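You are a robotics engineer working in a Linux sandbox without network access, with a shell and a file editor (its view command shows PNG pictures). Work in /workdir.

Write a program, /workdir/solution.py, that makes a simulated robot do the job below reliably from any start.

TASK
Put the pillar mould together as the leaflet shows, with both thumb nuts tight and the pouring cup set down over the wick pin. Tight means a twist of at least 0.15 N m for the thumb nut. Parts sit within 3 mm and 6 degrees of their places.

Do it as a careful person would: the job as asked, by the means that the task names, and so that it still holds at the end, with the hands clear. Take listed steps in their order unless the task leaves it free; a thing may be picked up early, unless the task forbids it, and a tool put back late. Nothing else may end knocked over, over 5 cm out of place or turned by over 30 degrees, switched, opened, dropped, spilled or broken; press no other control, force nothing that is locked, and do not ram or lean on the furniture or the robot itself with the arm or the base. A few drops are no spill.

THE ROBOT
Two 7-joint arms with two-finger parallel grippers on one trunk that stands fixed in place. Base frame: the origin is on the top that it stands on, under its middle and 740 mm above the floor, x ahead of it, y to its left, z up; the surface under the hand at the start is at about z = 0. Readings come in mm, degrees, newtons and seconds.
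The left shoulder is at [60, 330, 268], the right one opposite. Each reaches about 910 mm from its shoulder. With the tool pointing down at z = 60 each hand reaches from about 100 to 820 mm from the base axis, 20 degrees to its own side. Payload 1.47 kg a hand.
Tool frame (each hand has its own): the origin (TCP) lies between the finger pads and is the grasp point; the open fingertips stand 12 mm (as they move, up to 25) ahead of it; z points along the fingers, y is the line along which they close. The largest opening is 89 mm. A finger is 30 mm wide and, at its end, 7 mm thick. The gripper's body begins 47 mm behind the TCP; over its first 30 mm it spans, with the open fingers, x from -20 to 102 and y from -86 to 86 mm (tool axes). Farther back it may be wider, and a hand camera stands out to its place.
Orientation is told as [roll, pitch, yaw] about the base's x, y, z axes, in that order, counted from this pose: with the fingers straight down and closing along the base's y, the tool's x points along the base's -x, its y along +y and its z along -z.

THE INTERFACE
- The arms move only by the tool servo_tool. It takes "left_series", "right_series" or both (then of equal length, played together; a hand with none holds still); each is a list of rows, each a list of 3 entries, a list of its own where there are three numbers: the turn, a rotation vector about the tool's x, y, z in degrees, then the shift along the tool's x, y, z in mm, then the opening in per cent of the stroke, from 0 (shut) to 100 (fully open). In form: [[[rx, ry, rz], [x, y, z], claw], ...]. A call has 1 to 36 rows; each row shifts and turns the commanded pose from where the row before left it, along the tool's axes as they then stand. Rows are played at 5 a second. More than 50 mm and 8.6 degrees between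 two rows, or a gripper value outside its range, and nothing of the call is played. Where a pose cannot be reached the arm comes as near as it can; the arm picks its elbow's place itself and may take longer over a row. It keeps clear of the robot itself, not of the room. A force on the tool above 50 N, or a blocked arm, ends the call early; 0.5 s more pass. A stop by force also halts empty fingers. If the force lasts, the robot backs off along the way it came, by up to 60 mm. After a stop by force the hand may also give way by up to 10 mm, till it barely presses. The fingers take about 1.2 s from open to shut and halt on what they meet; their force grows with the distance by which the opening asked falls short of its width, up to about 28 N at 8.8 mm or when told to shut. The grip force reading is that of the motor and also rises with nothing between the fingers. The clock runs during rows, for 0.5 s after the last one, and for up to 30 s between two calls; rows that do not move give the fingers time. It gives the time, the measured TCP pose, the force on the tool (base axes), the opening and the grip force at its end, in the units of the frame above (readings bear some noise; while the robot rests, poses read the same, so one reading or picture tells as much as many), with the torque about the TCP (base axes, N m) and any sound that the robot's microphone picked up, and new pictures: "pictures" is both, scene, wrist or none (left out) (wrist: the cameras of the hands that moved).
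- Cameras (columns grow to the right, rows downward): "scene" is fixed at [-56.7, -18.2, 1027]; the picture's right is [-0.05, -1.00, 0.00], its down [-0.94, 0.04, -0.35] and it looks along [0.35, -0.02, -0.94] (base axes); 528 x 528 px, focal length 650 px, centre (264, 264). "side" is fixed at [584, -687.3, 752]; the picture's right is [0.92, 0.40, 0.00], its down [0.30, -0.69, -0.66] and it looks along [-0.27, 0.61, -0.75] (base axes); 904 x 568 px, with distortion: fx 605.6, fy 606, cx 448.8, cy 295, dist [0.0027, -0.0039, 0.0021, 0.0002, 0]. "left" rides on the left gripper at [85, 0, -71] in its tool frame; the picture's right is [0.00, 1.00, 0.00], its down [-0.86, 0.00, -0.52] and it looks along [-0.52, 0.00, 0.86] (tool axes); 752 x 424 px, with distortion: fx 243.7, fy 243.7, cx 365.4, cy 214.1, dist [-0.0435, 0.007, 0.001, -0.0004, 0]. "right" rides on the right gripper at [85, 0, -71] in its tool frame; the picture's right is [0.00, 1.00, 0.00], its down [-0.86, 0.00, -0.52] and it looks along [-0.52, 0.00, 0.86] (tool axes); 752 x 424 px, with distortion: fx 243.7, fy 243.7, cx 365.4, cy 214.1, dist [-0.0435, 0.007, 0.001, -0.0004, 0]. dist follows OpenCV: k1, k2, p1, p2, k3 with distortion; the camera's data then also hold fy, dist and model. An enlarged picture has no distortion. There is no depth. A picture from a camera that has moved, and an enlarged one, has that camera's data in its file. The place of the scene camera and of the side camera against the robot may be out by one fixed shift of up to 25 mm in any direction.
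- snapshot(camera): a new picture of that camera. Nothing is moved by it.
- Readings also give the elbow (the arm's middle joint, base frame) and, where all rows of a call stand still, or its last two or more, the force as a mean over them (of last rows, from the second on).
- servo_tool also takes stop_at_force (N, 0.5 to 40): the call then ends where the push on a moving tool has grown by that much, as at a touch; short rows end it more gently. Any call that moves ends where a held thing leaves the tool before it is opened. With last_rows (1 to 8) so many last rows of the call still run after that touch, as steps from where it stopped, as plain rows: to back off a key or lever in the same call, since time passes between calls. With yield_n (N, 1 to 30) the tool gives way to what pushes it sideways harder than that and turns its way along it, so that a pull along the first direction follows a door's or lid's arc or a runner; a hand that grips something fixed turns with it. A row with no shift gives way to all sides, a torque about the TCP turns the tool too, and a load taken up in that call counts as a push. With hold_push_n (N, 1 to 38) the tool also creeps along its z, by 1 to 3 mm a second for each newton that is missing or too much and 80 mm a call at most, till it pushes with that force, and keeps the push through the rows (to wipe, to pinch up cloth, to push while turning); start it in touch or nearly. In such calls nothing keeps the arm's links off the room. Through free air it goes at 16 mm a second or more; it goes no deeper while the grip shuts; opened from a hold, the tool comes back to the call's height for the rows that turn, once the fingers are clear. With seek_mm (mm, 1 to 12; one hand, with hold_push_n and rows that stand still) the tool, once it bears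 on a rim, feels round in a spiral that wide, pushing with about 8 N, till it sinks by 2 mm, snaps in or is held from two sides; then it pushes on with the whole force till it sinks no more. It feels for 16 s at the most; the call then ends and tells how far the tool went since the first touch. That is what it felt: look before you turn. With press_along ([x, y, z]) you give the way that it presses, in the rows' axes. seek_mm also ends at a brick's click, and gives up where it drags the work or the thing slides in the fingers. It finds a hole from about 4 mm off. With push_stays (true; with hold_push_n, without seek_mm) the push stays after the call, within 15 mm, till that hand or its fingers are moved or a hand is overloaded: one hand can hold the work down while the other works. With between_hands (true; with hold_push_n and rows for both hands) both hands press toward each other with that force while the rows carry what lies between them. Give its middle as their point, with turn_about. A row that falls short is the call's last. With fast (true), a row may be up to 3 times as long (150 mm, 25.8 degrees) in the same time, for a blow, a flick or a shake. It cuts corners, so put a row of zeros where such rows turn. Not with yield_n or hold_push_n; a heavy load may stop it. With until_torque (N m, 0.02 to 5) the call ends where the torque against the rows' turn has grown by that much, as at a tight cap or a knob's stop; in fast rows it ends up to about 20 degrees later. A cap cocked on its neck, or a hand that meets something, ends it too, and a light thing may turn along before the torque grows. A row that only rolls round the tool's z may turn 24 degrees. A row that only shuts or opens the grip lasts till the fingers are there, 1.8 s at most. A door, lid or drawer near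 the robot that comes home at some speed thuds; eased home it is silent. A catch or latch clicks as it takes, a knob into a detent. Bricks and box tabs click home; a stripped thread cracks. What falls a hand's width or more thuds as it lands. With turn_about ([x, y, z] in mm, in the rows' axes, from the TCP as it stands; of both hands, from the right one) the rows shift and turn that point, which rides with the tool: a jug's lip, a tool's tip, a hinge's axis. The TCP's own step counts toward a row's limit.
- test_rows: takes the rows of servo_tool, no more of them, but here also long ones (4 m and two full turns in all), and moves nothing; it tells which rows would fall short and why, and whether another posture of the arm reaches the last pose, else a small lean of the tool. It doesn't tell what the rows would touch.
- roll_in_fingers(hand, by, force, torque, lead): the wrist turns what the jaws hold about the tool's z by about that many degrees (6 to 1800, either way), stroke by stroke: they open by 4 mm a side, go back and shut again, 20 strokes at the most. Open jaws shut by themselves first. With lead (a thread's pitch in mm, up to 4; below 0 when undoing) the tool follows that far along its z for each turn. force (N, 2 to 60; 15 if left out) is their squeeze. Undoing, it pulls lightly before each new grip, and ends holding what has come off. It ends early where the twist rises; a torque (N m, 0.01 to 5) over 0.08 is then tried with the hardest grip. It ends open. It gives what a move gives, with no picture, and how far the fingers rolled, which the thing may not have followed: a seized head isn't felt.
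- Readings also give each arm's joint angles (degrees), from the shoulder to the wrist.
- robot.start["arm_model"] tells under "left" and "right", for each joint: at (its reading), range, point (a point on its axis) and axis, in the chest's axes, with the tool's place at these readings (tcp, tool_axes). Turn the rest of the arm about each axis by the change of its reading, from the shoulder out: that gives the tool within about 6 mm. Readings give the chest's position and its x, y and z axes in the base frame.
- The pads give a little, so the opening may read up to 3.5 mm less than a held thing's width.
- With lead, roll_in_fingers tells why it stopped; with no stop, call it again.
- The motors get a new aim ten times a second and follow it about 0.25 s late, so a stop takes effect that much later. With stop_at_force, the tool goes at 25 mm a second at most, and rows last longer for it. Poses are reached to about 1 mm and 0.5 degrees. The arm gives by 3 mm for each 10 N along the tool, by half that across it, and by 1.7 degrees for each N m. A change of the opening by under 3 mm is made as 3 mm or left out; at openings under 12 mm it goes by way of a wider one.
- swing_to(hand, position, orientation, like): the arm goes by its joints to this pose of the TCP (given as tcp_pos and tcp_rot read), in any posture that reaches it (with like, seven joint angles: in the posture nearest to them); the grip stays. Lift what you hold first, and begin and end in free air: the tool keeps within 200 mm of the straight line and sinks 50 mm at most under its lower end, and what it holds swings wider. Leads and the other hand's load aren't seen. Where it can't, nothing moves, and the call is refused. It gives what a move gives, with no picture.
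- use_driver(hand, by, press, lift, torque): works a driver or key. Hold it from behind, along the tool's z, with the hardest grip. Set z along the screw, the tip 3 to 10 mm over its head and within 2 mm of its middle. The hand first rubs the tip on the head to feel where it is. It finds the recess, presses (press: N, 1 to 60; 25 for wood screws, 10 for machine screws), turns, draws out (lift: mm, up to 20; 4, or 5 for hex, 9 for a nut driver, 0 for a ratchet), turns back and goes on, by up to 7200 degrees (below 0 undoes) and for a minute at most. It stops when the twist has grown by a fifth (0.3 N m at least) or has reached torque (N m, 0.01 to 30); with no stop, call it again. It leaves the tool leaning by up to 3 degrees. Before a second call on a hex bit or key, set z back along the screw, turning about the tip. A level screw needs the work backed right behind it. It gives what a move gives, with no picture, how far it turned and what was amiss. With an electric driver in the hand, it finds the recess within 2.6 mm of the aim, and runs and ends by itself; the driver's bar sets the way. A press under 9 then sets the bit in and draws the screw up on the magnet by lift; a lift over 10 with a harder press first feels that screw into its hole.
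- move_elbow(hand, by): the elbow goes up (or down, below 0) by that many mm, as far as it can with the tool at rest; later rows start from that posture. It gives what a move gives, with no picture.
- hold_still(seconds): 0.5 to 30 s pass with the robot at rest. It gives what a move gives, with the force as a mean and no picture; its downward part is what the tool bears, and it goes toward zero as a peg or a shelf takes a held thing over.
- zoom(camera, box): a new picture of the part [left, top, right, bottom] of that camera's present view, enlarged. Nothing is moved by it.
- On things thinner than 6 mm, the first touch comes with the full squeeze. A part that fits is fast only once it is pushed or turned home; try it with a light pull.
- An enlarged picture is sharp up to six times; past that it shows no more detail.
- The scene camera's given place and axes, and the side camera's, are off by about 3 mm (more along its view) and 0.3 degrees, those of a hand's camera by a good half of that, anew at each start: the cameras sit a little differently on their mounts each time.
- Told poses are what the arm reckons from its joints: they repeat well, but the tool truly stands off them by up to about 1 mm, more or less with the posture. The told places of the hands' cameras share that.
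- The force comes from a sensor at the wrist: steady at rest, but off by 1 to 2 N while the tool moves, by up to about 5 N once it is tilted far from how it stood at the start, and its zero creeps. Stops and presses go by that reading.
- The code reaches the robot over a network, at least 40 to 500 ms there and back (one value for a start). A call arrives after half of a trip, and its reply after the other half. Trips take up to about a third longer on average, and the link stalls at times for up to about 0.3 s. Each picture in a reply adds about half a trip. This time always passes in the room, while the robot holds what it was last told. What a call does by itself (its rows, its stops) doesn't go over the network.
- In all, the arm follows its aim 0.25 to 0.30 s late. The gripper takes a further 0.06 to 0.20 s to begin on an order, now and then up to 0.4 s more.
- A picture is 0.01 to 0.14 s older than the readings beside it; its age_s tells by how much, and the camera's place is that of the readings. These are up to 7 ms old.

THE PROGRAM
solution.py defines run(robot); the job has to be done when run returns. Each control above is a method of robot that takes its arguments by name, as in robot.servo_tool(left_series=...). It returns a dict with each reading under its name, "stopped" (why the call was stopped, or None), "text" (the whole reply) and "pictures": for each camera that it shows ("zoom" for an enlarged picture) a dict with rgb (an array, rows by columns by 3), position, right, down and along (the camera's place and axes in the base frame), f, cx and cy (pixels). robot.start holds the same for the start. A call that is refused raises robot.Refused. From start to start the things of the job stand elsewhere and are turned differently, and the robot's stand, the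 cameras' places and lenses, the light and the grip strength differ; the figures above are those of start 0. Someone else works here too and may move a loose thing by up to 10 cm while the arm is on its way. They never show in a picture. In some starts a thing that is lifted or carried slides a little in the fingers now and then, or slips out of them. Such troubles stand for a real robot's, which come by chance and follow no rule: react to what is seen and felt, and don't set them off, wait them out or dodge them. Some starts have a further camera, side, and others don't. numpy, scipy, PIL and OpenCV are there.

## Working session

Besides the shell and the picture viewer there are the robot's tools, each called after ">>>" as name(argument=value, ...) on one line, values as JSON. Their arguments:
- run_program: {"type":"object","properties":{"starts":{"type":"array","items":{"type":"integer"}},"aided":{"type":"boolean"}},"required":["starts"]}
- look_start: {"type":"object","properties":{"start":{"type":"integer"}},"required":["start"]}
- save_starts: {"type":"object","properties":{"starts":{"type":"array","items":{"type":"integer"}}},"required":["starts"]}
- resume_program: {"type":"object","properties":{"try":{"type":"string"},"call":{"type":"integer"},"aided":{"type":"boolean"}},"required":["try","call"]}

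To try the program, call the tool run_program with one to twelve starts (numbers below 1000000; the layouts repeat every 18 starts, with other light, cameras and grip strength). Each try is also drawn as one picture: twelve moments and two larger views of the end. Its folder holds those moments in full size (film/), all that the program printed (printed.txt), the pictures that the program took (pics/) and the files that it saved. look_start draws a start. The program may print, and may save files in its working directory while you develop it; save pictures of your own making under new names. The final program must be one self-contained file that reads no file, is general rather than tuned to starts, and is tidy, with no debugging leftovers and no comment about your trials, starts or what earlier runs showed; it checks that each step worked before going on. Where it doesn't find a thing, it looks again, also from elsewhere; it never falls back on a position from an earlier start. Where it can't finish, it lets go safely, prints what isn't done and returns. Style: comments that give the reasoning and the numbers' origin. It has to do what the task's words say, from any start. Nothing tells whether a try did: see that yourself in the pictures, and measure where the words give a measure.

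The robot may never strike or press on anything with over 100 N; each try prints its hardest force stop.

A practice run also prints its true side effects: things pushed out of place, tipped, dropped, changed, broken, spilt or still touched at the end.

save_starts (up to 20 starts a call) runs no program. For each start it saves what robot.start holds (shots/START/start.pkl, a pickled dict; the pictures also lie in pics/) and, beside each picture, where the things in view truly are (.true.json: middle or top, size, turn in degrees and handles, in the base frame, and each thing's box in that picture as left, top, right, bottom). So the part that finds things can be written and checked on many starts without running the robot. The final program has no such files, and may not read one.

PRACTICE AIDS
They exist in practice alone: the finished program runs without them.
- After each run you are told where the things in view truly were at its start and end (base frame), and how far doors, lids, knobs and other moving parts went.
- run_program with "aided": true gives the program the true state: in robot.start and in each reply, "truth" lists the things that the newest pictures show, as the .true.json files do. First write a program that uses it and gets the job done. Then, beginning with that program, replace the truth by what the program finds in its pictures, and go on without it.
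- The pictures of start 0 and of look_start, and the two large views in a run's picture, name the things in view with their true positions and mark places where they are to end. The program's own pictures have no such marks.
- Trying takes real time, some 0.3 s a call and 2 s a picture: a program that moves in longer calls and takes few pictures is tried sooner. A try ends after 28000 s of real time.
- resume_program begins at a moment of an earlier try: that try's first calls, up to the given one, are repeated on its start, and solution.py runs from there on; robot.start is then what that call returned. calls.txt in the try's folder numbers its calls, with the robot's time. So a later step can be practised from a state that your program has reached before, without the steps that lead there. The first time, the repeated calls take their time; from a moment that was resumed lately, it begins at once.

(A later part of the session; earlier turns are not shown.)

```bash
cd /workdir && ls && wc -l src/*.py && cat build.sh && cat src/10_head.py src/20_shapes.py
```

```text
D
L
build.sh
dbg.py
dev.py
drop.py
e.py
ed.py
exp_base.py
k1.py
m1.pkl
m1.py
m1f.py
m2.py
meas.py
mont.py
o1.txt
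o2.txt
pics
runs
shots
solution.py
src
src_015
src_028
start0
t1.py
t10.py
t11.py
t12.py
t13.py
t14.py
t15.py
t16.py
t17.py
t2.py
t3.py
t4.py
t5.py
t6.py
t7.py
t8.py
t9.py
v
vt.py
xp1.py
xp2.py
   120 src/10_head.py
   247 src/20_shapes.py
   574 src/30_vision.py
   255 src/40_motion.py
   459 src/50_bench.py
   121 src/60_rig.py
   373 src/70_scout.py
   364 src/80_job.py
  2513 total
#!/bin/bash
cd /workdir
python3 - "$@" <<'PY'
import glob,sys
text="\n\n\n".join(open(f).read().strip("\n") for f in sorted(glob.glob("src/*.py")))+"\n"
for extra in sys.argv[1:]: text+=open(extra+".py").read()
open("solution.py","w").write(text); compile(text,"solution.py","exec"); print(len(text.splitlines()),"lines")
PY
"""Put the pillar mould together as its leaflet shows.

Order: wick pin, two mould halves, clamp collar, top plate, two thumb nuts, pouring cup.
Each part is found with the hand cameras by fitting its outline to enlarged pictures,
picked up, measured again in the fingers, lowered into place under a force guard and
looked at once more. Lengths are in mm, angles in degrees, forces in N.
"""
import collections
import contextlib
import functools
import itertools
import math
import re

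import cv2
import numpy as np
from scipy.spatial import cKDTree
from scipy.spatial.transform import Rotation


class Setback(Exception):
    """A step went wrong in a way that a new look and a new attempt may mend."""


class OutOfReach(Setback):
    """An arm cannot take a pose that it was thought to reach."""


class GiveUp(Exception):
    """The job cannot be finished."""


# ----------------------------------------------------------------------------------------
# Poses: 4 x 4 matrices
# ----------------------------------------------------------------------------------------

X, Y, Z = np.eye(3)


def shift(*offset):
    pose = np.eye(4)
    pose[:3, 3] = np.hstack(offset)
    return pose


def turn(axis, angle=1.0):
    """The rotation by the rotation vector axis * angle."""
    pose = np.eye(4)
    pose[:3, :3] = cv2.Rodrigues(np.multiply(axis, math.radians(angle)))[0]
    return pose


def around(step):
    return [turn(Z, angle) for angle in range(0, 360, step)]


def inverse(pose):
    return np.linalg.inv(pose)


def apply(pose, points):
    return np.asarray(points, float) @ pose[:3, :3].T + pose[:3, 3]


def place(pose):
    return pose[:3, 3].copy()


def rotation_vector(pose):
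    return Rotation.from_matrix(pose[:3, :3]).as_rotvec(degrees=True)


def heading(direction):
    return math.degrees(math.atan2(direction[1], direction[0]))


def angle_between(a, b):
    return math.degrees(math.atan2(np.linalg.norm(np.cross(a, b)), np.dot(a, b)))


def unit(vectors):
    return vectors / (np.linalg.norm(vectors, axis=-1, keepdims=True) + 1e-12)


def wrap(angle):
    return (angle + 180) % 360 - 180


def at_height(pose, z):
    return shift(0, 0, z - pose[2, 3]) @ pose


def least_turn(a, b):
    """The smallest rotation that takes direction a to direction b."""
    return turn(unit(np.cross(a, b)), angle_between(a, b))


def from_axes(position, x, y, z):
    pose = shift(position)
    pose[:3, :3] = Rotation.from_matrix(np.column_stack([x, y, z])).as_matrix()
    return pose


def alike(a, b, distance, angle):
    """Whether two poses lie within that distance and angle of each other."""
    return (math.dist(place(a), place(b)) < distance
            and np.linalg.norm(rotation_vector(inverse(a) @ b)) < angle)


def about(point, rotation):
    return shift(point) @ rotation @ shift(-np.asarray(point))


FINGERS_DOWN = np.diag([-1.0, 1.0, -1.0, 1.0])


def pointing_down(position, yaw):
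    return shift(position) @ turn(Z, yaw) @ FINGERS_DOWN


# ----------------------------------------------------------------------------------------
# The kit. All sizes were measured in enlarged pictures. Each shape stands on z = 0 in its
# own frame, the way up that the leaflet shows, with its long side along x.
# ----------------------------------------------------------------------------------------

BOARD_TOP = 9.0      # the work board lies on the table, which is at z = 0
STUD_SPAN = 56.0     # from the middle of the mould base to each stud
BASE_TOP = 26.0      # this and the following heights count from the board
POCKET_FLOOR = 18.0
STUD_TIP = 121.0
PIN_LENGTH = 125.0
THREAD_PITCH = 1.0


def outline(points, closed=False, spacing=2.5):
    """Sample points and tangents along a chain of straight edges."""
    points = np.array(points, float)
    ends = np.roll(points, -1, axis=0) if closed else points[1:]
    rows = []
    for a, b in zip(points, ends):
        count = max(1, round(np.linalg.norm(b - a) / spacing))
        share = (np.arange(count)[:, None] + 0.5) / count
        rows.append(np.hstack([a + share * (b - a), np.tile(unit(b - a), (count, 1))]))
    return np.vstack(rows)


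def ring(radius, z, x=0.0):
    angle = np.linspace(0, 2 * np.pi, int(16 + 2.5 * radius), endpoint=False)
    cos, sin = np.cos(angle), np.sin(angle)
    return np.c_[x + radius * cos, radius * sin, np.full(len(angle), z), -sin, cos, 0 * sin]


def rectangle(half_x, half_y, z, radius=0.0):
    corners = [(sx * (half_x - radius) + radius * math.cos(a),
                sy * (half_y - radius) + radius * math.sin(a), z)
               for k, (sx, sy) in enumerate([(1, 1), (-1, 1), (-1, -1), (1, -1)])
               for a in np.radians(90 * k + np.linspace(0, 90, 5 if radius else 1))]
    return outline(corners, closed=True)


def in_slab(x, y, z, half_x, half_y, height, radius):
    corner = np.hypot(np.maximum(abs(x) - half_x + radius, 0),
                      np.maximum(abs(y) - half_y + radius, 0))
    return (corner < radius) & (z > 0) & (z < height)


class Shape:
    """A part's body (solid), the edges that show in a picture, and its colour.

    cones are the round walls (x, r0, z0, r1, z1), whose outline depends on the viewpoint.
    rests are the tilts (rotation vectors) in which the part can lie on a flat top.
    """

    def __init__(self, name, low, high, solid, edges, cones=(), colour=None, rests=(),
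                 is_round=False):
        self.name, self.solid, self.cones, self.colour = name, solid, cones, colour
        self.low, self.high = np.array(low, float), np.array(high, float)
        self.middle = (self.low + self.high) / 2
        self.radius = np.linalg.norm(self.high - self.middle)
        self.edges = np.vstack(edges)
        self.rests = [turn(tilt) for tilt in [(0, 0, 0), *rests]]
        self.is_round = is_round
        axes = [np.linspace(a + 0.2, b - 0.2, math.ceil((b - a) / 2) + 1)
                for a, b in zip(low, high)]
        grid = np.stack(np.meshgrid(*axes, indexing="ij"), -1).reshape(-1, 3)
        grid = grid[self.contains(grid)]
        buried = np.all([self.contains(grid + 2 * way) for way in (X, Y, Z, -X, -Y, -Z)], axis=0)
        self.skin = grid[~buried]

    def contains(self, points):
        inside = np.all((points > self.low) & (points < self.high), axis=-1)
        inside[inside] = self.solid(*points[inside].T)
        return inside

    def edges_from(self, eye):
        """All edge samples, with the outlines of the round walls as seen from eye."""
        rows = [self.edges]
        for x, r0, z0, r1, z1 in self.cones:
            distance = math.hypot(eye[0] - x, eye[1])
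            level_radius = r0 + (r1 - r0) * (eye[2] - z0) / (z1 - z0)
            if abs(level_radius) < distance:
                for side in (1, -1):
                    a = math.atan2(eye[1], eye[0] - x) + side * math.acos(level_radius / distance)
                    rows.append(outline([(x + r * math.cos(a), r * math.sin(a), z)
                                         for r, z in ((r0, z0), (r1, z1))]))
        return np.vstack(rows)


def base_shape():
    def solid(x, y, z):
        flare = np.clip(z - (BASE_TOP - 2), 0, None)
        pocket = (abs(x) < 28.6 + flare) & (abs(y) < 22.6 + flare) & (z > POCKET_FLOOR - 0.01)
        stud = np.hypot(abs(x) - STUD_SPAN, y) < np.where(z < 97.9, 5.4, 2.85)
        return in_slab(x, y, z, 80, 45, BASE_TOP - 0.4, 7) & ~pocket | stud

    edges = [rectangle(80, 45, BASE_TOP - 0.3, 7), rectangle(30.5, 24.5, BASE_TOP),
             rectangle(28.65, 22.65, BASE_TOP - 1.85), ring(3.6, POCKET_FLOOR)]
    cones = []
    for x in (STUD_SPAN, -STUD_SPAN):
        edges += [ring(2.0, STUD_TIP, x), ring(4.7, 98, x)]
        cones += [(x, 5.45, 30, 5.45, 95), (x, 2.93, 99, 2.93, 118)]
    return Shape("mould base", (-80, -45, 0), (80, 45, STUD_TIP), solid, edges, cones)


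def half_shape():
    """The frame's origin lies on the axis of the fluted cavity, which opens toward -y."""
    def flute(angle):
        return 14.7 + 1.4 * abs(np.sin(5 * angle))

    def solid(x, y, z):
        return (abs(x) < np.where(z < 40, 28, 25)) & (np.hypot(x, y) > flute(np.arctan2(y, x)))

    angle = np.linspace(0, np.pi, 31)
    cavity = np.c_[flute(angle) * np.cos(angle), flute(angle) * np.sin(angle)].tolist()
    edges = [outline([(*p, z) for p in cavity + [(-w, 0), (-w, 22), (w, 22), (w, 0)]], True)
             for z, w in ((0, 28), (80, 25))]
    for s in (1, -1):
        edges += [outline([(28 * s, y, 0), (28 * s, y, 40), (25 * s, y, 40), (25 * s, y, 80)])
                  for y in (0, 22)]
        edges += [outline([(w * s, 0, 40), (w * s, 22, 40)]) for w in (25, 28)]
        edges.append(outline([(14.7 * s, 0, 0), (14.7 * s, 0, 80)]))
    return Shape("mould half", (-28, 0, 0), (28, 22, 80), solid, edges, colour="pink",
                 rests=[90 * X, -90 * X, 90 * Y, -90 * Y, 180 * Y])


def flat_shape(name, half_y, bore, in_window, window_edge, colour):
    """Collar and plate: 136 long and 8 thick; their openings have 1 mm chamfers."""
    def solid(x, y, z):
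        flare = np.clip(abs(z - 4) - 3, 0, None)
        rim = np.clip(abs(z - 4) - 3.3, 0, None)
        return (in_slab(x, y, z, 68 - rim, half_y - rim, 8, 8) & ~in_window(x, y, flare + 0.05)
                & (np.hypot(abs(x) - STUD_SPAN, y) > bore + flare + 0.05))

    edges = [rectangle(68 - rim, half_y - rim, z, 8 - rim)
             for z, rim in ((0.7, 0), (7.3, 0), (8, 0.7))]
    for z in (1, 7):
        edges += [window_edge(z), ring(bore, z, STUD_SPAN), ring(bore, z, -STUD_SPAN)]
    return Shape(name, (-68, -half_y, 0), (68, half_y, 8), solid, edges, colour=colour)


def round_shape(name, outer, inner, rings, colour, rests):
    """A turned part, from the (radius, height) corners of its outer and inner profile."""
    def solid(x, y, z):
        r = np.hypot(x, y)
        return ((r < np.interp(z, *np.transpose(outer)[::-1]) - 0.05)
                & (r > np.interp(z, *np.transpose(inner)[::-1]) + 0.05))

    r, height = np.max(outer, axis=0)
    cones = [(0, *a, *b) for a, b in zip(outer, outer[1:]) if b[1] - a[1] > 3]
    return Shape(name, (-r, -r, 0), (r, r, height), solid, [ring(*c) for c in rings], cones,
                 colour, rests, is_round=True)


BASE = base_shape()
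HALF = half_shape()
COLLAR = flat_shape("clamp collar", 28, 6.0,
                    lambda x, y, more: (abs(x) < 25.55 + more) & (abs(y) < 22.6 + more),
                    lambda z: rectangle(25.55, 22.6, z), "blue")
PLATE = flat_shape("top plate", 23, 3.3, lambda x, y, more: np.hypot(x, y) < 14 + more,
                   lambda z: ring(14, z), None)
NUT = round_shape("thumb nut", [(7, 0), (7, 5), (12.45, 5.01), (12.45, 13.4), (11.85, 14)],
                  [(4, 0), (3.3, 0.7), (3.3, 13.3), (4, 14)],
                  [(7, 0), (12.45, 5.3), (12.45, 13.4), (11.85, 14),
                   (3.3, 0.7), (3.3, 13.3), (4, 14)],
                  "yellow", [45 * X, 90 * X, 135 * X, 180 * X])
CUP = round_shape("pouring cup", [(13.3, 0), (13.5, 7), (17, 7.01), (23, 15), (23, 31)],
                  [(2.3, 0), (2.3, 8), (10.4, 8.01), (20, 19), (20, 31)],
                  [(13.3, 0), (23, 15), (23, 31), (20, 31), (10.4, 8.1), (6.1, 8.1)],
                  "yellow", [55 * X, 90 * X, 180 * X])
PIN = round_shape("wick pin", [(1.4, 0), (2, 0.6), (2, PIN_LENGTH - 0.6), (1.4, PIN_LENGTH)],
                  [(-1, 0), (-1, PIN_LENGTH)], [(1.4, 0), (1.4, PIN_LENGTH)], None, [90 * X])
STAND = Shape("pin stand", (-15, -15, 0), (15, 15, 24),
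              lambda x, y, z: in_slab(x, y, z, 15, 15, 23.5, 3.5),
              [rectangle(15, 15, z, 3.5) for z in (0, 23.4)])
BAR = Shape("wooden bar", (-4, -18, 0), (4, 18, 8), lambda x, y, z: z < 8, [rectangle(4, 18, 8)])


class Part:
    """A shape at a pose in the robot's base frame."""

    def __init__(self, shape, pose):
        self.shape, self.pose = shape, pose
        self.views = []  # from all round, if it took such to make out how it lies

    def turn_over(self):
        self.pose = self.pose @ about(self.shape.middle, turn(X, 180))

    def moved(self, motion):
        return Part(self.shape, motion @ self.pose)

    @property
    def middle(self):
        return apply(self.pose, self.shape.middle)

    @property
    def axis(self):
        return self.pose[:3, 2]

    @property
    def tilt(self):
        return angle_between(self.axis, Z)

    @property
    def skin(self):
        return apply(self.pose, self.shape.skin)

    @property
    def corners(self):
        return apply(self.pose, list(itertools.product(*zip(self.shape.low, self.shape.high))))


def resting(shape, attitude, xy, support):
    """The shape in that attitude, its middle over xy, its lowest point at height support."""
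    middle = apply(attitude, shape.middle)
    lowest = apply(attitude, shape.skin)[:, 2].min() - 0.2
    return Part(shape, shift(xy[0] - middle[0], xy[1] - middle[1], support - lowest) @ attitude)


# ----------------------------------------------------------------------------------------
# The gripper, as boxes in its tool frame, measured in pictures taken square-on
# ----------------------------------------------------------------------------------------

STROKE = 88.9
CAMERA = np.array([85.0, 0.0, -71.0])


def tip_reach(width):
    """How far the fingertips stand ahead of the TCP: they swing on links 55 mm long."""
    return math.sqrt(55 ** 2 - (width / 2 - 8) ** 2) - 30


def gripper_boxes(width):
    """Rows of (low corner, high corner); the first two are the pads."""
    tip, inner = tip_reach(width), width / 2
    finger = [(15, 0, 7, 0, 39), (8, 7, 14, 8, 39), (12, 2, 19, 39, 56), (6, 8, 32, 50, 62),
              (6, 8, 47, 58, 85)]  # half width in x; outward from the pad; back from the tip
    boxes = [[(-w, min(s * (inner + a), s * (inner + b)), tip - d),
              (w, max(s * (inner + a), s * (inner + b)), tip - c)]
             for w, a, b, c, d in finger for s in (1, -1)]
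    boxes += [[(-22, -50, -80), (28, 50, -47)],      # palm
              [(-38, -50, -250), (38, 50, -80)],     # body and flange
              [(-51, -18, -118), (-22, 18, -76)],    # box on the side away from the camera
              [(69, -14, -102), (103, 14, -64)],     # camera
              [(38, -7, -125), (75, 7, -88)]]        # its rod
    return np.array(boxes, float)
```

```bash
cd /workdir && cat src/30_vision.py
```

```text
# ----------------------------------------------------------------------------------------
# Vision
# ----------------------------------------------------------------------------------------

class Camera:
    """fix is the camera's true pose in the frame of its told pose; calibration finds it."""

    def __init__(self, name):
        self.name, self.fix = name, np.eye(4)


def told_pose(picture):
    return from_axes(*(picture[key] for key in ("position", "right", "down", "along")))


class View:
    """One picture with its camera; for a hand camera also the tool's pose and opening."""

    def __init__(self, picture, camera, tool=None, width=None, gain=None):
        self.camera, self.told, self.tool, self.width = camera, told_pose(picture), tool, width
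        self.focal = np.array([picture["f"], picture.get("fy", picture["f"])])
        self.centre = np.array([picture["cx"], picture["cy"]]) - 0.5  # array indices
        self.dist = np.array(picture.get("dist", np.zeros(5)), float)
        rgb = picture["rgb"].astype(np.float32)
        self.size = np.array(rgb.shape[1::-1])
        self.gain = grey_balance(rgb) if gain is None else gain
        self.rgb = rgb * self.gain
        self._layers = {}

    @property
    def pose(self):
        return self.told @ self.camera.fix

    @property
    def eye(self):
        return place(self.pose)

    def project(self, points):
        """Pixels of points; those behind the lens or far outside it land off the picture."""
        local = apply(inverse(self.pose), points)
        depth = np.maximum(local[..., 2], 1e-3)
        x, y = local[..., 0] / depth, local[..., 1] / depth
        k1, k2, p1, p2, k3 = self.dist
        r2 = np.minimum(x * x + y * y, 6.0)
        scale = 1 + r2 * (k1 + r2 * (k2 + r2 * k3))
        bent = np.stack([x * scale + 2 * p1 * x * y + p2 * (r2 + 2 * x * x),
                         y * scale + 2 * p2 * x * y + p1 * (r2 + 2 * y * y)], -1)
        return np.where(r2[..., None] < 6.0, bent * self.focal + self.centre, -1e4)

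    def rays(self, pixels):
        flat = (np.asarray(pixels, float).reshape(-1, 1, 2) - self.centre) / self.focal
        flat = cv2.undistortPoints(flat, np.eye(3), self.dist).reshape(-1, 2)
        return unit(np.c_[flat, np.ones(len(flat))]) @ self.pose[:3, :3].T

    def on_level(self, pixels, z):
        """Where the rays through the pixels meet the level plane at height z."""
        rays = self.rays(pixels)
        return self.eye + rays * ((z - self.eye[2]) / np.minimum(rays[:, 2], -1e-3))[:, None]

    def pixels_per_mm(self, point):
        return self.focal[0] / max(apply(inverse(self.pose), point)[2], 20.0)

    def in_frame(self, pixels, margin=3):
        return np.all((pixels >= margin) & (pixels < self.size - margin), axis=-1)

    def behind_gripper(self, points):
        """Which points this camera's own fingers or palm hide."""
        if self.tool is None:
            return np.zeros(len(points), bool)
        to_tool = inverse(self.tool)
        eye = apply(to_tool, self.eye)
        ways = apply(to_tool, points) - eye
        boxes = gripper_boxes(self.width)[:-3] + [[-1, -0.3, -1], [1, 0.3, 1]]
        cuts = (boxes[:, :, None, :] - eye) / np.where(abs(ways) < 1e-9, 1e-9, ways)
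        enter, leave = cuts.min(1).max(-1), cuts.max(1).min(-1)
        return np.any((enter < leave) & (enter < 1) & (leave > 0), axis=0)

    def layer(self, colour, blur):
        """The share (0..1) of a colour in each pixel; for None, the shades themselves."""
        if (colour, blur) not in self._layers:
            if colour is None:
                image = np.sqrt(self.rgb + 10)  # evens out edges in light and in shadow
            else:
                image = colour_share(cv2.GaussianBlur(self.rgb, (0, 0), 0.8), colour)
            self._layers[colour, blur] = cv2.GaussianBlur(image, (0, 0), blur)
        return self._layers[colour, blur]


def grey_balance(rgb):
    """Gains that take out the colour cast: board, table and walls are mostly grey."""
    pixels = rgb[::4, ::4].reshape(-1, 3)
    top, low = pixels.max(1), pixels.min(1)
    grey = pixels[(top > 45) & (top < 250) & (top - low < 0.25 * top)]
    if len(grey) < 200:
        return np.ones(3, np.float32)
    return 1 / np.median(grey / grey.mean(1, keepdims=True), axis=0)


def colour_share(rgb, colour):
    """Chroma over brightness, so that shadow hardly matters; 0.5 is the border.

    The parts reach about twice the border's value. The pink wall, the blue-grey camera
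    pole and the wooden stand (against yellow) stay at about half of it.
    """
    r, g, b = np.moveaxis(rgb / (rgb.sum(-1, keepdims=True) + 25), -1, 0)
    strength = {"pink": lambda: np.minimum(r - g, 2.2 * (b - g)) / 0.09,
                "blue": lambda: np.minimum(b - r, 2.5 * (g - r)) / 0.14,
                "yellow": lambda: np.minimum(g - b, r - b) / 0.14}[colour]()
    return np.clip(strength - 0.5, 0, 1).astype(np.float32)


def crosses(part, points, directions, steps):
    """Whether the lines from points along directions, tried at steps, enter the part."""
    to_part = inverse(part.pose)
    start, way = apply(to_part, points), directions @ to_part[:3, :3].T
    near = np.linalg.norm(np.cross(part.shape.middle - start, way), axis=1) < part.shape.radius
    hit = np.zeros(len(points), bool)
    tried = start[near, None] + steps[:, None] * way[near, None]
    hit[near] = part.shape.contains(tried).any(1)
    return hit


SIGHT_STEPS = np.r_[0.3, 0.6, 1, 1.5, 2.2, 3, 4, 5.5, np.arange(7, 200, 2.0)]


def visible_edges(part, view, others):
    """Edge samples of a part that the view shows: points and tangents, in the base frame."""
    samples = part.shape.edges_from(apply(inverse(part.pose), view.eye))
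    points, tangents = apply(part.pose, samples[:, :3]), samples[:, 3:] @ part.pose[:3, :3].T
    keep = view.in_frame(view.project(points)) & ~view.behind_gripper(points)
    for blocker in (part, *others):
        index = np.flatnonzero(keep)
        keep[index] = ~crosses(blocker, points[index], unit(view.eye - points[index]), SIGHT_STEPS)
    return points[keep], tangents[keep]


class Edges:
    """The visible edge samples of a part in a view, each with the picture's edges near it.

    With by_colour only the silhouette counts, and only where the part's colour ends the
    right way round: that finds the part from far off. Without, any change of shade does.
    """

    PEAKS = 4

    def __init__(self, part, view, others, reach, by_colour):
        self.view = view
        points, tangents = visible_edges(part, view, others)
        sight = unit(view.eye - points)
        across = unit(np.cross(tangents, sight))
        if by_colour:
            steps = np.r_[-SIGHT_STEPS[:50], 0, SIGHT_STEPS[:50]]
            inner, outer = (crosses(part, points + s * across, sight, steps) for s in (-0.7, 0.7))
            across *= np.where(inner, 1, -1)[:, None]
            keep = inner != outer
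            for other in others:
                if other.shape.colour == part.shape.colour:  # no border shows against it
                    keep &= ~crosses(other, points + 3 * across, -sight, SIGHT_STEPS)
            points, tangents, across = points[keep], tangents[keep], across[keep]
        self.local = apply(inverse(part.pose), points)
        pixels = view.project(points)
        along = unit(view.project(points + 0.1 * tangents) - pixels)
        self.normals = along[:, ::-1] * [1, -1]
        self.normals *= np.sign(((view.project(points + across) - pixels) * self.normals)
                                .sum(1, keepdims=True))
        self.scale = view.pixels_per_mm(part.middle)
        self.peaks = self.strength = np.zeros((len(points), self.PEAKS))
        if len(points):
            self._search(pixels, along, max(reach * self.scale, 3.0),
                         part.shape.colour if by_colour else None)

    def _search(self, pixels, along, reach, colour):
        step = max(0.5, reach / 24)
        offsets = step * np.arange(-round(reach / step) - 2, round(reach / step) + 3)
        image = self.view.layer(colour, max(0.7, round(step)))
        profile = 0
        for slide in (-1.5, 0, 1.5):  # a mean along the edge quiets the grain
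            at = (pixels + slide * along)[:, None] + offsets[:, None] * self.normals[:, None]
            profile = profile + cv2.remap(image, at.astype(np.float32), None, cv2.INTER_CUBIC,
                                          borderMode=cv2.BORDER_REPLICATE) / 3
        change = profile[:, :-2] - profile[:, 2:]
        # Scaled so that a clear edge gives about 1 and grain about 0.1.
        slope = np.maximum(change, 0) / 0.15 if colour else np.linalg.norm(change, axis=2) / 0.6
        before, here, after = slope[:, :-2], slope[:, 1:-1], slope[:, 2:]
        strength = here * ((here > before) & (here >= after) & (here > 0.2))
        exact = offsets[2:-2] + step * (before - after) / (2 * np.minimum(
            before - 2 * here + after, -1e-6))
        best = np.argsort(-strength, axis=1)[:, :self.PEAKS]
        self.strength = np.minimum(np.take_along_axis(strength, best, 1), 2.0)
        found = np.where(self.strength > 0, np.take_along_axis(exact, best, 1), 0)
        self.peaks = (pixels * self.normals).sum(1, keepdims=True) + found

    def levels(self, pose):
        """The samples' places along their normals, in pixels, with the part at pose."""
        return (self.view.project(apply(pose, self.local)) * self.normals).sum(1)

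    def match(self, levels, tolerance):
        """Each sample's distance to the edge that suits it best, and the trust in it."""
        sigma = max(tolerance * self.scale, 0.7)
        gaps = self.peaks - levels[:, None]
        trust = np.sqrt(self.strength) * np.exp(-0.5 * (gaps / sigma) ** 2)
        best = trust.argmax(1)[:, None]
        return (np.take_along_axis(gaps, best, 1)[:, 0],
                np.take_along_axis(trust, best, 1)[:, 0] / sigma ** 2)

    def hits(self, pose):
        near = abs(self.peaks - self.levels(pose)[:, None]) < max(0.35 * self.scale, 1.0)
        return np.any(near & (self.strength > 0), axis=1)


# How far a pose may stray from the first guess: three shifts (mm), three turns (degrees).
FREE = (10, 10, 10, 20, 20, 20)
RESTING = (10, 10, 1.5, 0.3, 0.3, 10)
LEVEL = (10, 10, 0.01, 0.01, 0.01, 10)
MOUNT_SPREAD = (2.5, 2.5, 3.5, 0.25, 0.25, 0.25)  # the stated error of a hand camera's pose


def nudge(step):
    return shift(step[:3]) @ turn(step[3:])


def fit(part, views, spread, reach, others=(), frame=None, calibrate=None):
    """Move the part until its edges lie on those of the pictures.

    It moves in the axes of frame (by default the base's, about the part's middle), held
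    back by spread. reach is how far off the guess may be. calibrate names a camera whose
    mounting error is found along with it. Returns the part and the share of its visible
    edges that the pictures bear out.
    """
    frame = shift(part.middle) if frame is None else frame
    start, first_fix = inverse(frame) @ part.pose, calibrate and calibrate.fix
    prior = 1 / np.square(np.r_[spread, MOUNT_SPREAD if calibrate else []])
    state = np.zeros(len(prior))

    def pose_for(values):
        if calibrate:
            calibrate.fix = first_fix @ nudge(values[6:])
        return frame @ nudge(values[:6]) @ start

    coarse = [reach / 2 ** k for k in range(6) if reach / 2 ** k > 1.1]
    stages = [(stage, bool(part.shape.colour)) for stage in coarse]
    stages += [(stage, False) for stage in (1.8, 1.0, 0.7) if stage <= reach]
    for stage, by_colour in stages:
        moved = Part(part.shape, pose_for(state))
        found = [Edges(moved, view, others, stage, by_colour) for view in views]
        found = [edges for edges in found if len(edges.local)]
        if not found:
            return Part(part.shape, pose_for(0 * state)), 0.0

        def levels(values):
            pose = pose_for(values)
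            return np.concatenate([edges.levels(pose) for edges in found])

        jacobian = np.column_stack([(levels(state + 0.01 * e) - levels(state - 0.01 * e)) / 0.02
                                    for e in np.eye(len(state))])
        for tolerance in stage * np.geomspace(0.6, 0.2, 6):
            pose = pose_for(state)
            gaps, trust = np.hstack([edges.match(edges.levels(pose), tolerance) for edges in found])
            weighted = jacobian.T * trust * 0.25  # neighbouring samples share their errors
            state = state + np.linalg.solve(weighted @ jacobian + np.diag(prior),
                                            weighted @ gaps - prior * state)
    pose = pose_for(state)
    hits = np.concatenate([edges.hits(pose) for edges in found])
    return Part(part.shape, pose), hits.sum() / max(len(hits), 25)


def levelled(part):
    """The part turned by the least angle that lays it squarely on a level top."""
    up = part.pose[2, :3]
    if part.shape.is_round and abs(up[2]) < 0.7:
        square = up * (1, 1, 0)
    else:
        square = up * (abs(up) == abs(up).max())
    return part.moved(about(part.middle, least_turn(part.pose[:3, :3] @ square, Z)))


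def refit(part, views, reach, others=()):
    """Fit a part that most likely rests squarely, but may lean on something."""
    if part.shape is PIN and part.tilt < 10:  # it stands in a hole, and can only lean
        return fit(part, views, (1.5, 1.5, 0.3, 1.2, 1.2, 0.1), min(reach, 4), others,
                   frame=shift(place(part.pose)))
    rested, share = levelled(part), 0.0
    if alike(rested.pose, part.pose, math.inf, 20):
        rested, share = fit(rested, views, RESTING, reach, others)
    if share > 0.85 or part.shape is PIN and len(views) < 2:  # one view leaves a rod's tilt open
        return rested, share
    tilted, tilted_share = fit(part, views, FREE, reach, others)
    return (tilted, tilted_share) if tilted_share > share + 0.08 else (rested, share)


def slid_along(pin, views, others):
    """The pin slid along itself to where most of it shows, since its sides cannot tell that;
    and whether its sides end there. Those of a long rim, which may pass for it, go on."""
    def evidence(guess, way):
        guess = guess.moved(shift(way * guess.axis))
        return sum((Edges(guess, view, others, 0.7, False).hits(guess.pose) - 0.5).sum()
                   for view in views)

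    pin = pin.moved(shift(max(range(-36, 37, 3), key=lambda way: evidence(pin, way)) * pin.axis))
    # 40 mm of both sides make 32 samples in each view.
    return pin, evidence(pin, 0) - max(evidence(pin, 40), evidence(pin, -40)) > 6 * len(views)


def new_colour(view, colour, known):
    """The pixels of a colour that no known part accounts for."""
    mask = (view.layer(colour, 0.7) > 0.5).astype(np.uint8)
    mask = cv2.morphologyEx(mask, cv2.MORPH_CLOSE, np.ones((3, 3), np.uint8))
    for part in known:
        wooden = part.shape in (STAND, BAR)  # wood may pass for yellow
        if part.shape.colour == colour or wooden and colour == "yellow":
            mask[cv2.dilate(silhouette(part, view, 1), np.ones((7, 7), np.uint8)) > 0] = 0
    return mask


def blobs(view, colour, z, known):
    """Patches of a colour that are no known part: their middles at height z and sizes in mm^2."""
    _, _, stats, centres = cv2.connectedComponentsWithStats(new_colour(view, colour, known))
    result = []
    for area, centre in zip(stats[1:, cv2.CC_STAT_AREA], centres[1:]):
        if area >= 20:
            point = view.on_level(centre, z)[0]
            slant = unit(point - view.eye) @ view.pose[:3, 2]
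            if not view.behind_gripper(point[None])[0]:
                result.append((point, area * slant / view.pixels_per_mm(point) ** 2))
    return result


def silhouette(part, view, shrink):
    """The part's outline filled in, in a picture that is shrink times smaller."""
    gap = 2 * round(1.2 * view.pixels_per_mm(part.middle) / shrink) + 1  # between skin points
    pixels = np.round((view.project(part.skin) + 0.5) / shrink - 0.5).astype(int)
    size = np.round(view.size / shrink).astype(int)
    pixels = pixels[np.all((pixels >= 0) & (pixels < size), axis=1)]
    mask = np.zeros(size[::-1], np.uint8)
    mask[pixels[:, 1], pixels[:, 0]] = 1
    return cv2.morphologyEx(mask, cv2.MORPH_CLOSE, np.ones((max(gap, 3),) * 2, np.uint8))


def colour_match(part, view, search):
    """How well the part's silhouette covers a patch of its colour and ends where that ends.

    Returns the best match (1 is perfect) within search mm, and the part slid there.
    """
    shrink = max(1.0, round(2.0 * view.pixels_per_mm(part.middle) * 2) / 2)
    body = silhouette(part, view, shrink)
    if body.sum() < 10:
        return 0.0, part
    fringe = cv2.dilate(body, np.ones((5, 5), np.uint8))
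    x, y, w, h = cv2.boundingRect(fringe)
    fringe = fringe - body
    template = (body / body.sum() - 0.7 * fringe / max(fringe.sum(), 1))[y:y + h, x:x + w]
    pad = round(search * view.pixels_per_mm(part.middle) / shrink)
    share = cv2.resize(view.layer(part.shape.colour, 0.7), body.shape[::-1],
                       interpolation=cv2.INTER_AREA)
    window = np.pad(share, pad)[y:y + h + 2 * pad, x:x + w + 2 * pad]
    scores = cv2.matchTemplate(window, template.astype(np.float32), cv2.TM_CCORR)
    _, best, _, spot = cv2.minMaxLoc(scores)
    middle = part.middle
    moved = view.on_level(view.project(middle) + shrink * (np.array(spot) - pad), middle[2])[0]
    return best, part.moved(shift(moved - middle))


def pose_by_colour(shape, views, xy, support, others=()):
    """Find how a coloured part lies near xy, trying each way in which it can rest.

    support(xy) is the height of the top there. Returns the part and a score up to 1,
    which favours the upright pose a little, as the likeliest.
    """
    guesses = []
    for index, rest in enumerate(shape.rests):
        spins = shape.is_round and abs(rest[2, 2]) > 0.99
        ranked = []
        for yaw in [0] if spins else range(0, 360, 15):
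            part = resting(shape, turn(Z, yaw) @ rest, xy, support(xy))
            _, part = colour_match(part, views[0], 45)
            _, part = colour_match(part, views[0], 8)
            ranked.append((np.mean([colour_match(part, view, 8)[0] for view in views]), part))
        ranked.sort(key=lambda guess: -guess[0])
        # A half turned end for end looks much the same, so keep the runner-up as well.
        turned = [guess for guess in ranked
                  if not alike(guess[1].pose, ranked[0][1].pose, math.inf, 100)]
        guesses += ranked[:1] + turned[:1]
    guesses.sort(key=lambda guess: -guess[0])
    results = []
    for match, part in guesses[:6]:
        if match > guesses[0][0] - 0.2:
            part, share = refit(part, views, 8, others)
            match = np.mean([colour_match(part, view, 0)[0] for view in views])
            results.append((part, (share + match) / 2 + 0.03 * (part.tilt < 5)))
    return max(results, key=lambda result: result[1])


def poses_by_edges(part, view, area, count=3, grid=2.0):
    """Likely places within area (x0, y0, x1, y1) for a part that rests as it does over the origin.

    The picture is mapped onto the level at which the part has most edges, and these are
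    slid and turned over it. Edge directions are doubled, so light and dark may swap.
    """
    samples = part.shape.edges_from(apply(inverse(part.pose), (0, 0, 1e4)))
    points, tangents = apply(part.pose, samples[:, :3]), samples[:, 3:] @ part.pose[:3, :3].T
    top = max(points[:, 2], key=lambda z: (abs(points[:, 2] - z) < 0.5).sum() + z / 99)
    on_top = abs(points[:, 2] - top) < 0.5
    points, tangents = points[on_top] @ (1, 1j, 0), tangents[on_top] @ (1, 1j, 0)
    plane = np.stack(np.meshgrid(np.arange(area[0], area[2], grid),
                                 np.arange(area[1], area[3], grid), top), -1)[:, :, 0]
    pixels = view.project(plane)
    image = cv2.remap(view.layer(None, 0.7).mean(2), pixels.astype(np.float32), None,
                      cv2.INTER_LINEAR, borderMode=cv2.BORDER_REPLICATE)
    slope = (cv2.Sobel(image, -1, 1, 0) + 1j * cv2.Sobel(image, -1, 0, 1)) / 8
    field = slope ** 2 / (abs(slope) ** 2 + 0.15 ** 2) * view.in_frame(pixels)
    half = math.ceil(part.shape.radius / grid)
    found = []
    for yaw in range(0, 180, 2):
        spin = np.exp(1j * math.radians(yaw))
        cells = np.round(points * spin / grid) + half * (1 + 1j)
        template = np.zeros((2 * half + 1, 2 * half + 1), complex)
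        np.add.at(template, (cells.imag.astype(int), cells.real.astype(int)),
                  -(tangents * spin) ** 2 / len(cells))
        scores = sum(cv2.filter2D(take(field).astype(np.float32), -1,
                                  take(template).astype(np.float32),
                                  borderType=cv2.BORDER_CONSTANT) for take in (np.real, np.imag))
        _, score, _, (column, row) = cv2.minMaxLoc(scores)
        found.append((score, part.moved(shift(plane[row, column, :2], 0) @ turn(Z, yaw))))
    result = []
    for score, guess in sorted(found, key=lambda item: -item[0]):
        if all(math.dist(guess.middle, other.middle) > 15 for _, other in result):
            result.append((score, guess))
    return result[:count]


def cover(view, points):
    """The pixels within the outline of a convex thing that is given by many points."""
    pixels = view.project(points)
    pixels, mask = pixels[pixels[:, 0] > -1e4], np.zeros(view.size[::-1], np.uint8)
    if len(pixels):
        cv2.fillConvexPoly(mask, cv2.convexHull(pixels.astype(np.int32)), 1)
    return mask


def straight_edges(view, known, clutter, scale):
    """Straight edges outside the clutter that no known part accounts for, as pairs of pixels."""
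    claimed = clutter.copy()
    for part in known:
        points, tangents = visible_edges(part, view, [p for p in known if p is not part])
        strokes = view.project(np.stack([points - 1.5 * tangents, points + 1.5 * tangents], 1))
        cv2.polylines(claimed, strokes.round().astype(np.int32), False, 1, round(2.5 * scale))
    shades = np.clip(30 * view.layer(None, 0.7).mean(2) - 150, 0, 255).astype(np.uint8)
    lines = cv2.createLineSegmentDetector().detect(shades)[0]
    lines = np.zeros((0, 2, 2)) if lines is None else lines.reshape(-1, 2, 2)
    along = np.linspace(lines[:, 0], lines[:, 1], 9, axis=1).clip(0, view.size - 1).astype(int)
    return lines[claimed[along[..., 1], along[..., 0]].mean(1) < 0.7]


class Signs:
    """What several views show of a part that is not known yet: its colour, or else new edges."""

    FAR, HIDDEN = 6.0, 3.0  # mm: the most that a miss counts, and where a known thing is in view

    def __init__(self, colour, views, bench, centre):
        self.views, self.lines, self.distances = views, [], []
        known = bench.parts()
        for view in views:
            scale = view.pixels_per_mm(centre)
            shown = np.zeros(view.size[::-1], np.uint8)
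            limit = np.pad(np.full(shown[1:-1, 1:-1].shape, self.FAR), 1,
                           constant_values=self.HIDDEN)
            if colour:
                shown[:] = new_colour(view, colour, known)
            else:
                leaflet = cover(view, bench.leaflet())  # among its many lines anything would fit
                limit[leaflet > 0] = self.HIDDEN
                self.lines.append(straight_edges(view, known, leaflet, scale))
                cv2.polylines(shown, self.lines[-1].round().astype(np.int32), False, 1)
            for part in known:
                limit[silhouette(part, view, 1) > 0] = self.HIDDEN
            self.distances.append(np.minimum(
                cv2.distanceTransform(1 - shown, cv2.DIST_L2, 3) / scale, limit))

    def miss(self, points):
        """How far points are from any sign, on average over the views."""
        total = 0
        for view, distance in zip(self.views, self.distances):
            pixels = view.project(points).clip(0, view.size - 1).round().astype(int)
            total = total + distance[pixels[..., 1], pixels[..., 0]]
        return total / len(self.views)

    def lines_in_space(self, centre):
        """The ends of the long edges: each end is tried at all heights along its line of sight."""
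        found = []
        for view, lines in zip(self.views, self.lines):
            lengths = np.linalg.norm(lines[:, 0] - lines[:, 1], axis=1) / view.pixels_per_mm(centre)
            for line in lines[np.argsort(-lengths)][:min(25, (lengths > 15).sum())]:
                ends = np.array([view.on_level(line, z) for z in np.arange(0, 160, 2.5)])
                starts, stops = np.broadcast_arrays(ends[:, None, 0], ends[None, :, 1])
                tried = np.linspace(starts, stops, 8, axis=2).reshape(-1, 8, 3)
                miss = self.miss(tried).mean(1) + abs(tried[:, 0, 2] - tried[:, -1, 2]) / 200
                found.append((miss.min(), tried[miss.argmin(), [0, -1]]))
        return [ends for miss, ends in found if miss < 1.8]


def search(shape, views, bench, centre, radius):
    """Likely poses of a part that may lie any way at all within radius of centre.

    Random poses are hung on points that have the part's colour in all views, or laid along
    new straight edges. The best of them are then shaken, less and less, toward the signs.
    """
    random, count = np.random.default_rng(0), 20000
    signs = Signs(shape.colour, views, bench, centre)
    samples = shape.edges[:, :3] if shape is PLATE else shape.skin
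    if shape.colour:
        points = random.uniform((-radius, -radius, 0), (radius, radius, 150), (400000, 3))
        points[:, :2] += centre[:2]
        anchors = random.choice(points[np.argsort(signs.miss(points))[:100]], count)
        ways, hooks = random.normal(size=(count, 3)), samples
    else:
        lines = [line for line in signs.lines_in_space(centre)
                 if bench.may_hold_a_part(line.mean(0)) and not all(map(bench.on_rim, line))]
        if not lines:
            return []
        lines = random.choice(lines, count)
        anchors, ways = lines.mean(1), lines[:, 1] - lines[:, 0]
        hooks = samples if shape is PIN else samples[abs(shape.edges[:, 3]) > 0.999]
    across = unit(np.cross(ways, random.normal(size=(count, 3))))
    turns = np.stack([unit(ways), across, np.cross(unit(ways), across)], 2)
    turns = np.roll(turns, -1 * (shape is PIN), axis=2)  # the pin's length is along its z
    middles = anchors + np.einsum("nij,nj->ni", turns, shape.middle - random.choice(hooks, count))
    samples = random.choice(samples, 70) - shape.middle

    def misfit(middles, turns):
        points = middles[..., None, :] + samples @ turns.swapaxes(-1, -2)
        return (signs.miss(points) + Signs.FAR * bench.buries(points)).mean(-1)

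    best = np.argsort(misfit(middles, turns))[:200]
    for size in np.geomspace(6, 0.6, 14):
        steps = size * random.normal(size=(2, 12, 200, 3))
        steps[:, 0] = 0
        shaken = Rotation.from_rotvec(steps[1].reshape(-1, 3) / shape.radius).as_matrix()
        middles, turns = middles[best] + steps[0], shaken.reshape(12, -1, 3, 3) @ turns[best]
        misfits = misfit(middles, turns)
        best = (misfits.argmin(0), np.arange(200))
    middles, turns = (values[best][np.argsort(misfits[best])] for values in (middles, turns))
    guesses = unlike((Part(shape, from_axes(middle, *axes.T) @ shift(-shape.middle))
                      for middle, axes in zip(middles, turns)), 8)
    if not shape.colour:
        return guesses
    # A squat part fits into its patches of colour whichever way it is turned.
    rested = [Part(shape, shift(np.median(middles[:20], 0)) @ spin @ rest @ shift(-shape.middle))
              for rest in shape.rests for spin in around(20)]
    rested.sort(key=lambda part: -sum(colour_match(part, view, 8)[0] for view in views))
    return unlike(rested, 4) + guesses[:6]


def unlike(guesses, count):
    """The first so many guesses, less those that the part's symmetry makes the same."""
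    kept = []
    for guess in guesses:
        if len(kept) < count and all(cKDTree(other.skin).query(guess.skin[::7])[0].mean() > 1.5
                                     for other in kept):
            kept.append(guess)
    return kept


def enlarge(robot, view, points, margin):
    """Have the camera of a view enlarge the points, with margin mm around them."""
    points = np.reshape(points, (-1, 3))
    pixels = np.clip(view.project(points), 0, view.size)
    low, high = pixels.min(0), pixels.max(0)
    size = high - low + 2 * margin * view.pixels_per_mm(points.mean(0))
    size = view.size * np.clip((size / view.size).max(), 1 / 6, 1)  # sharp up to six times
    corner = np.clip((low + high - size) / 2, 0, view.size - size)
    box = [int(value) for value in (*corner, *(corner + size))]
    return robot.zoom(camera=view.camera.name, box=box)["pictures"]["zoom"]
```

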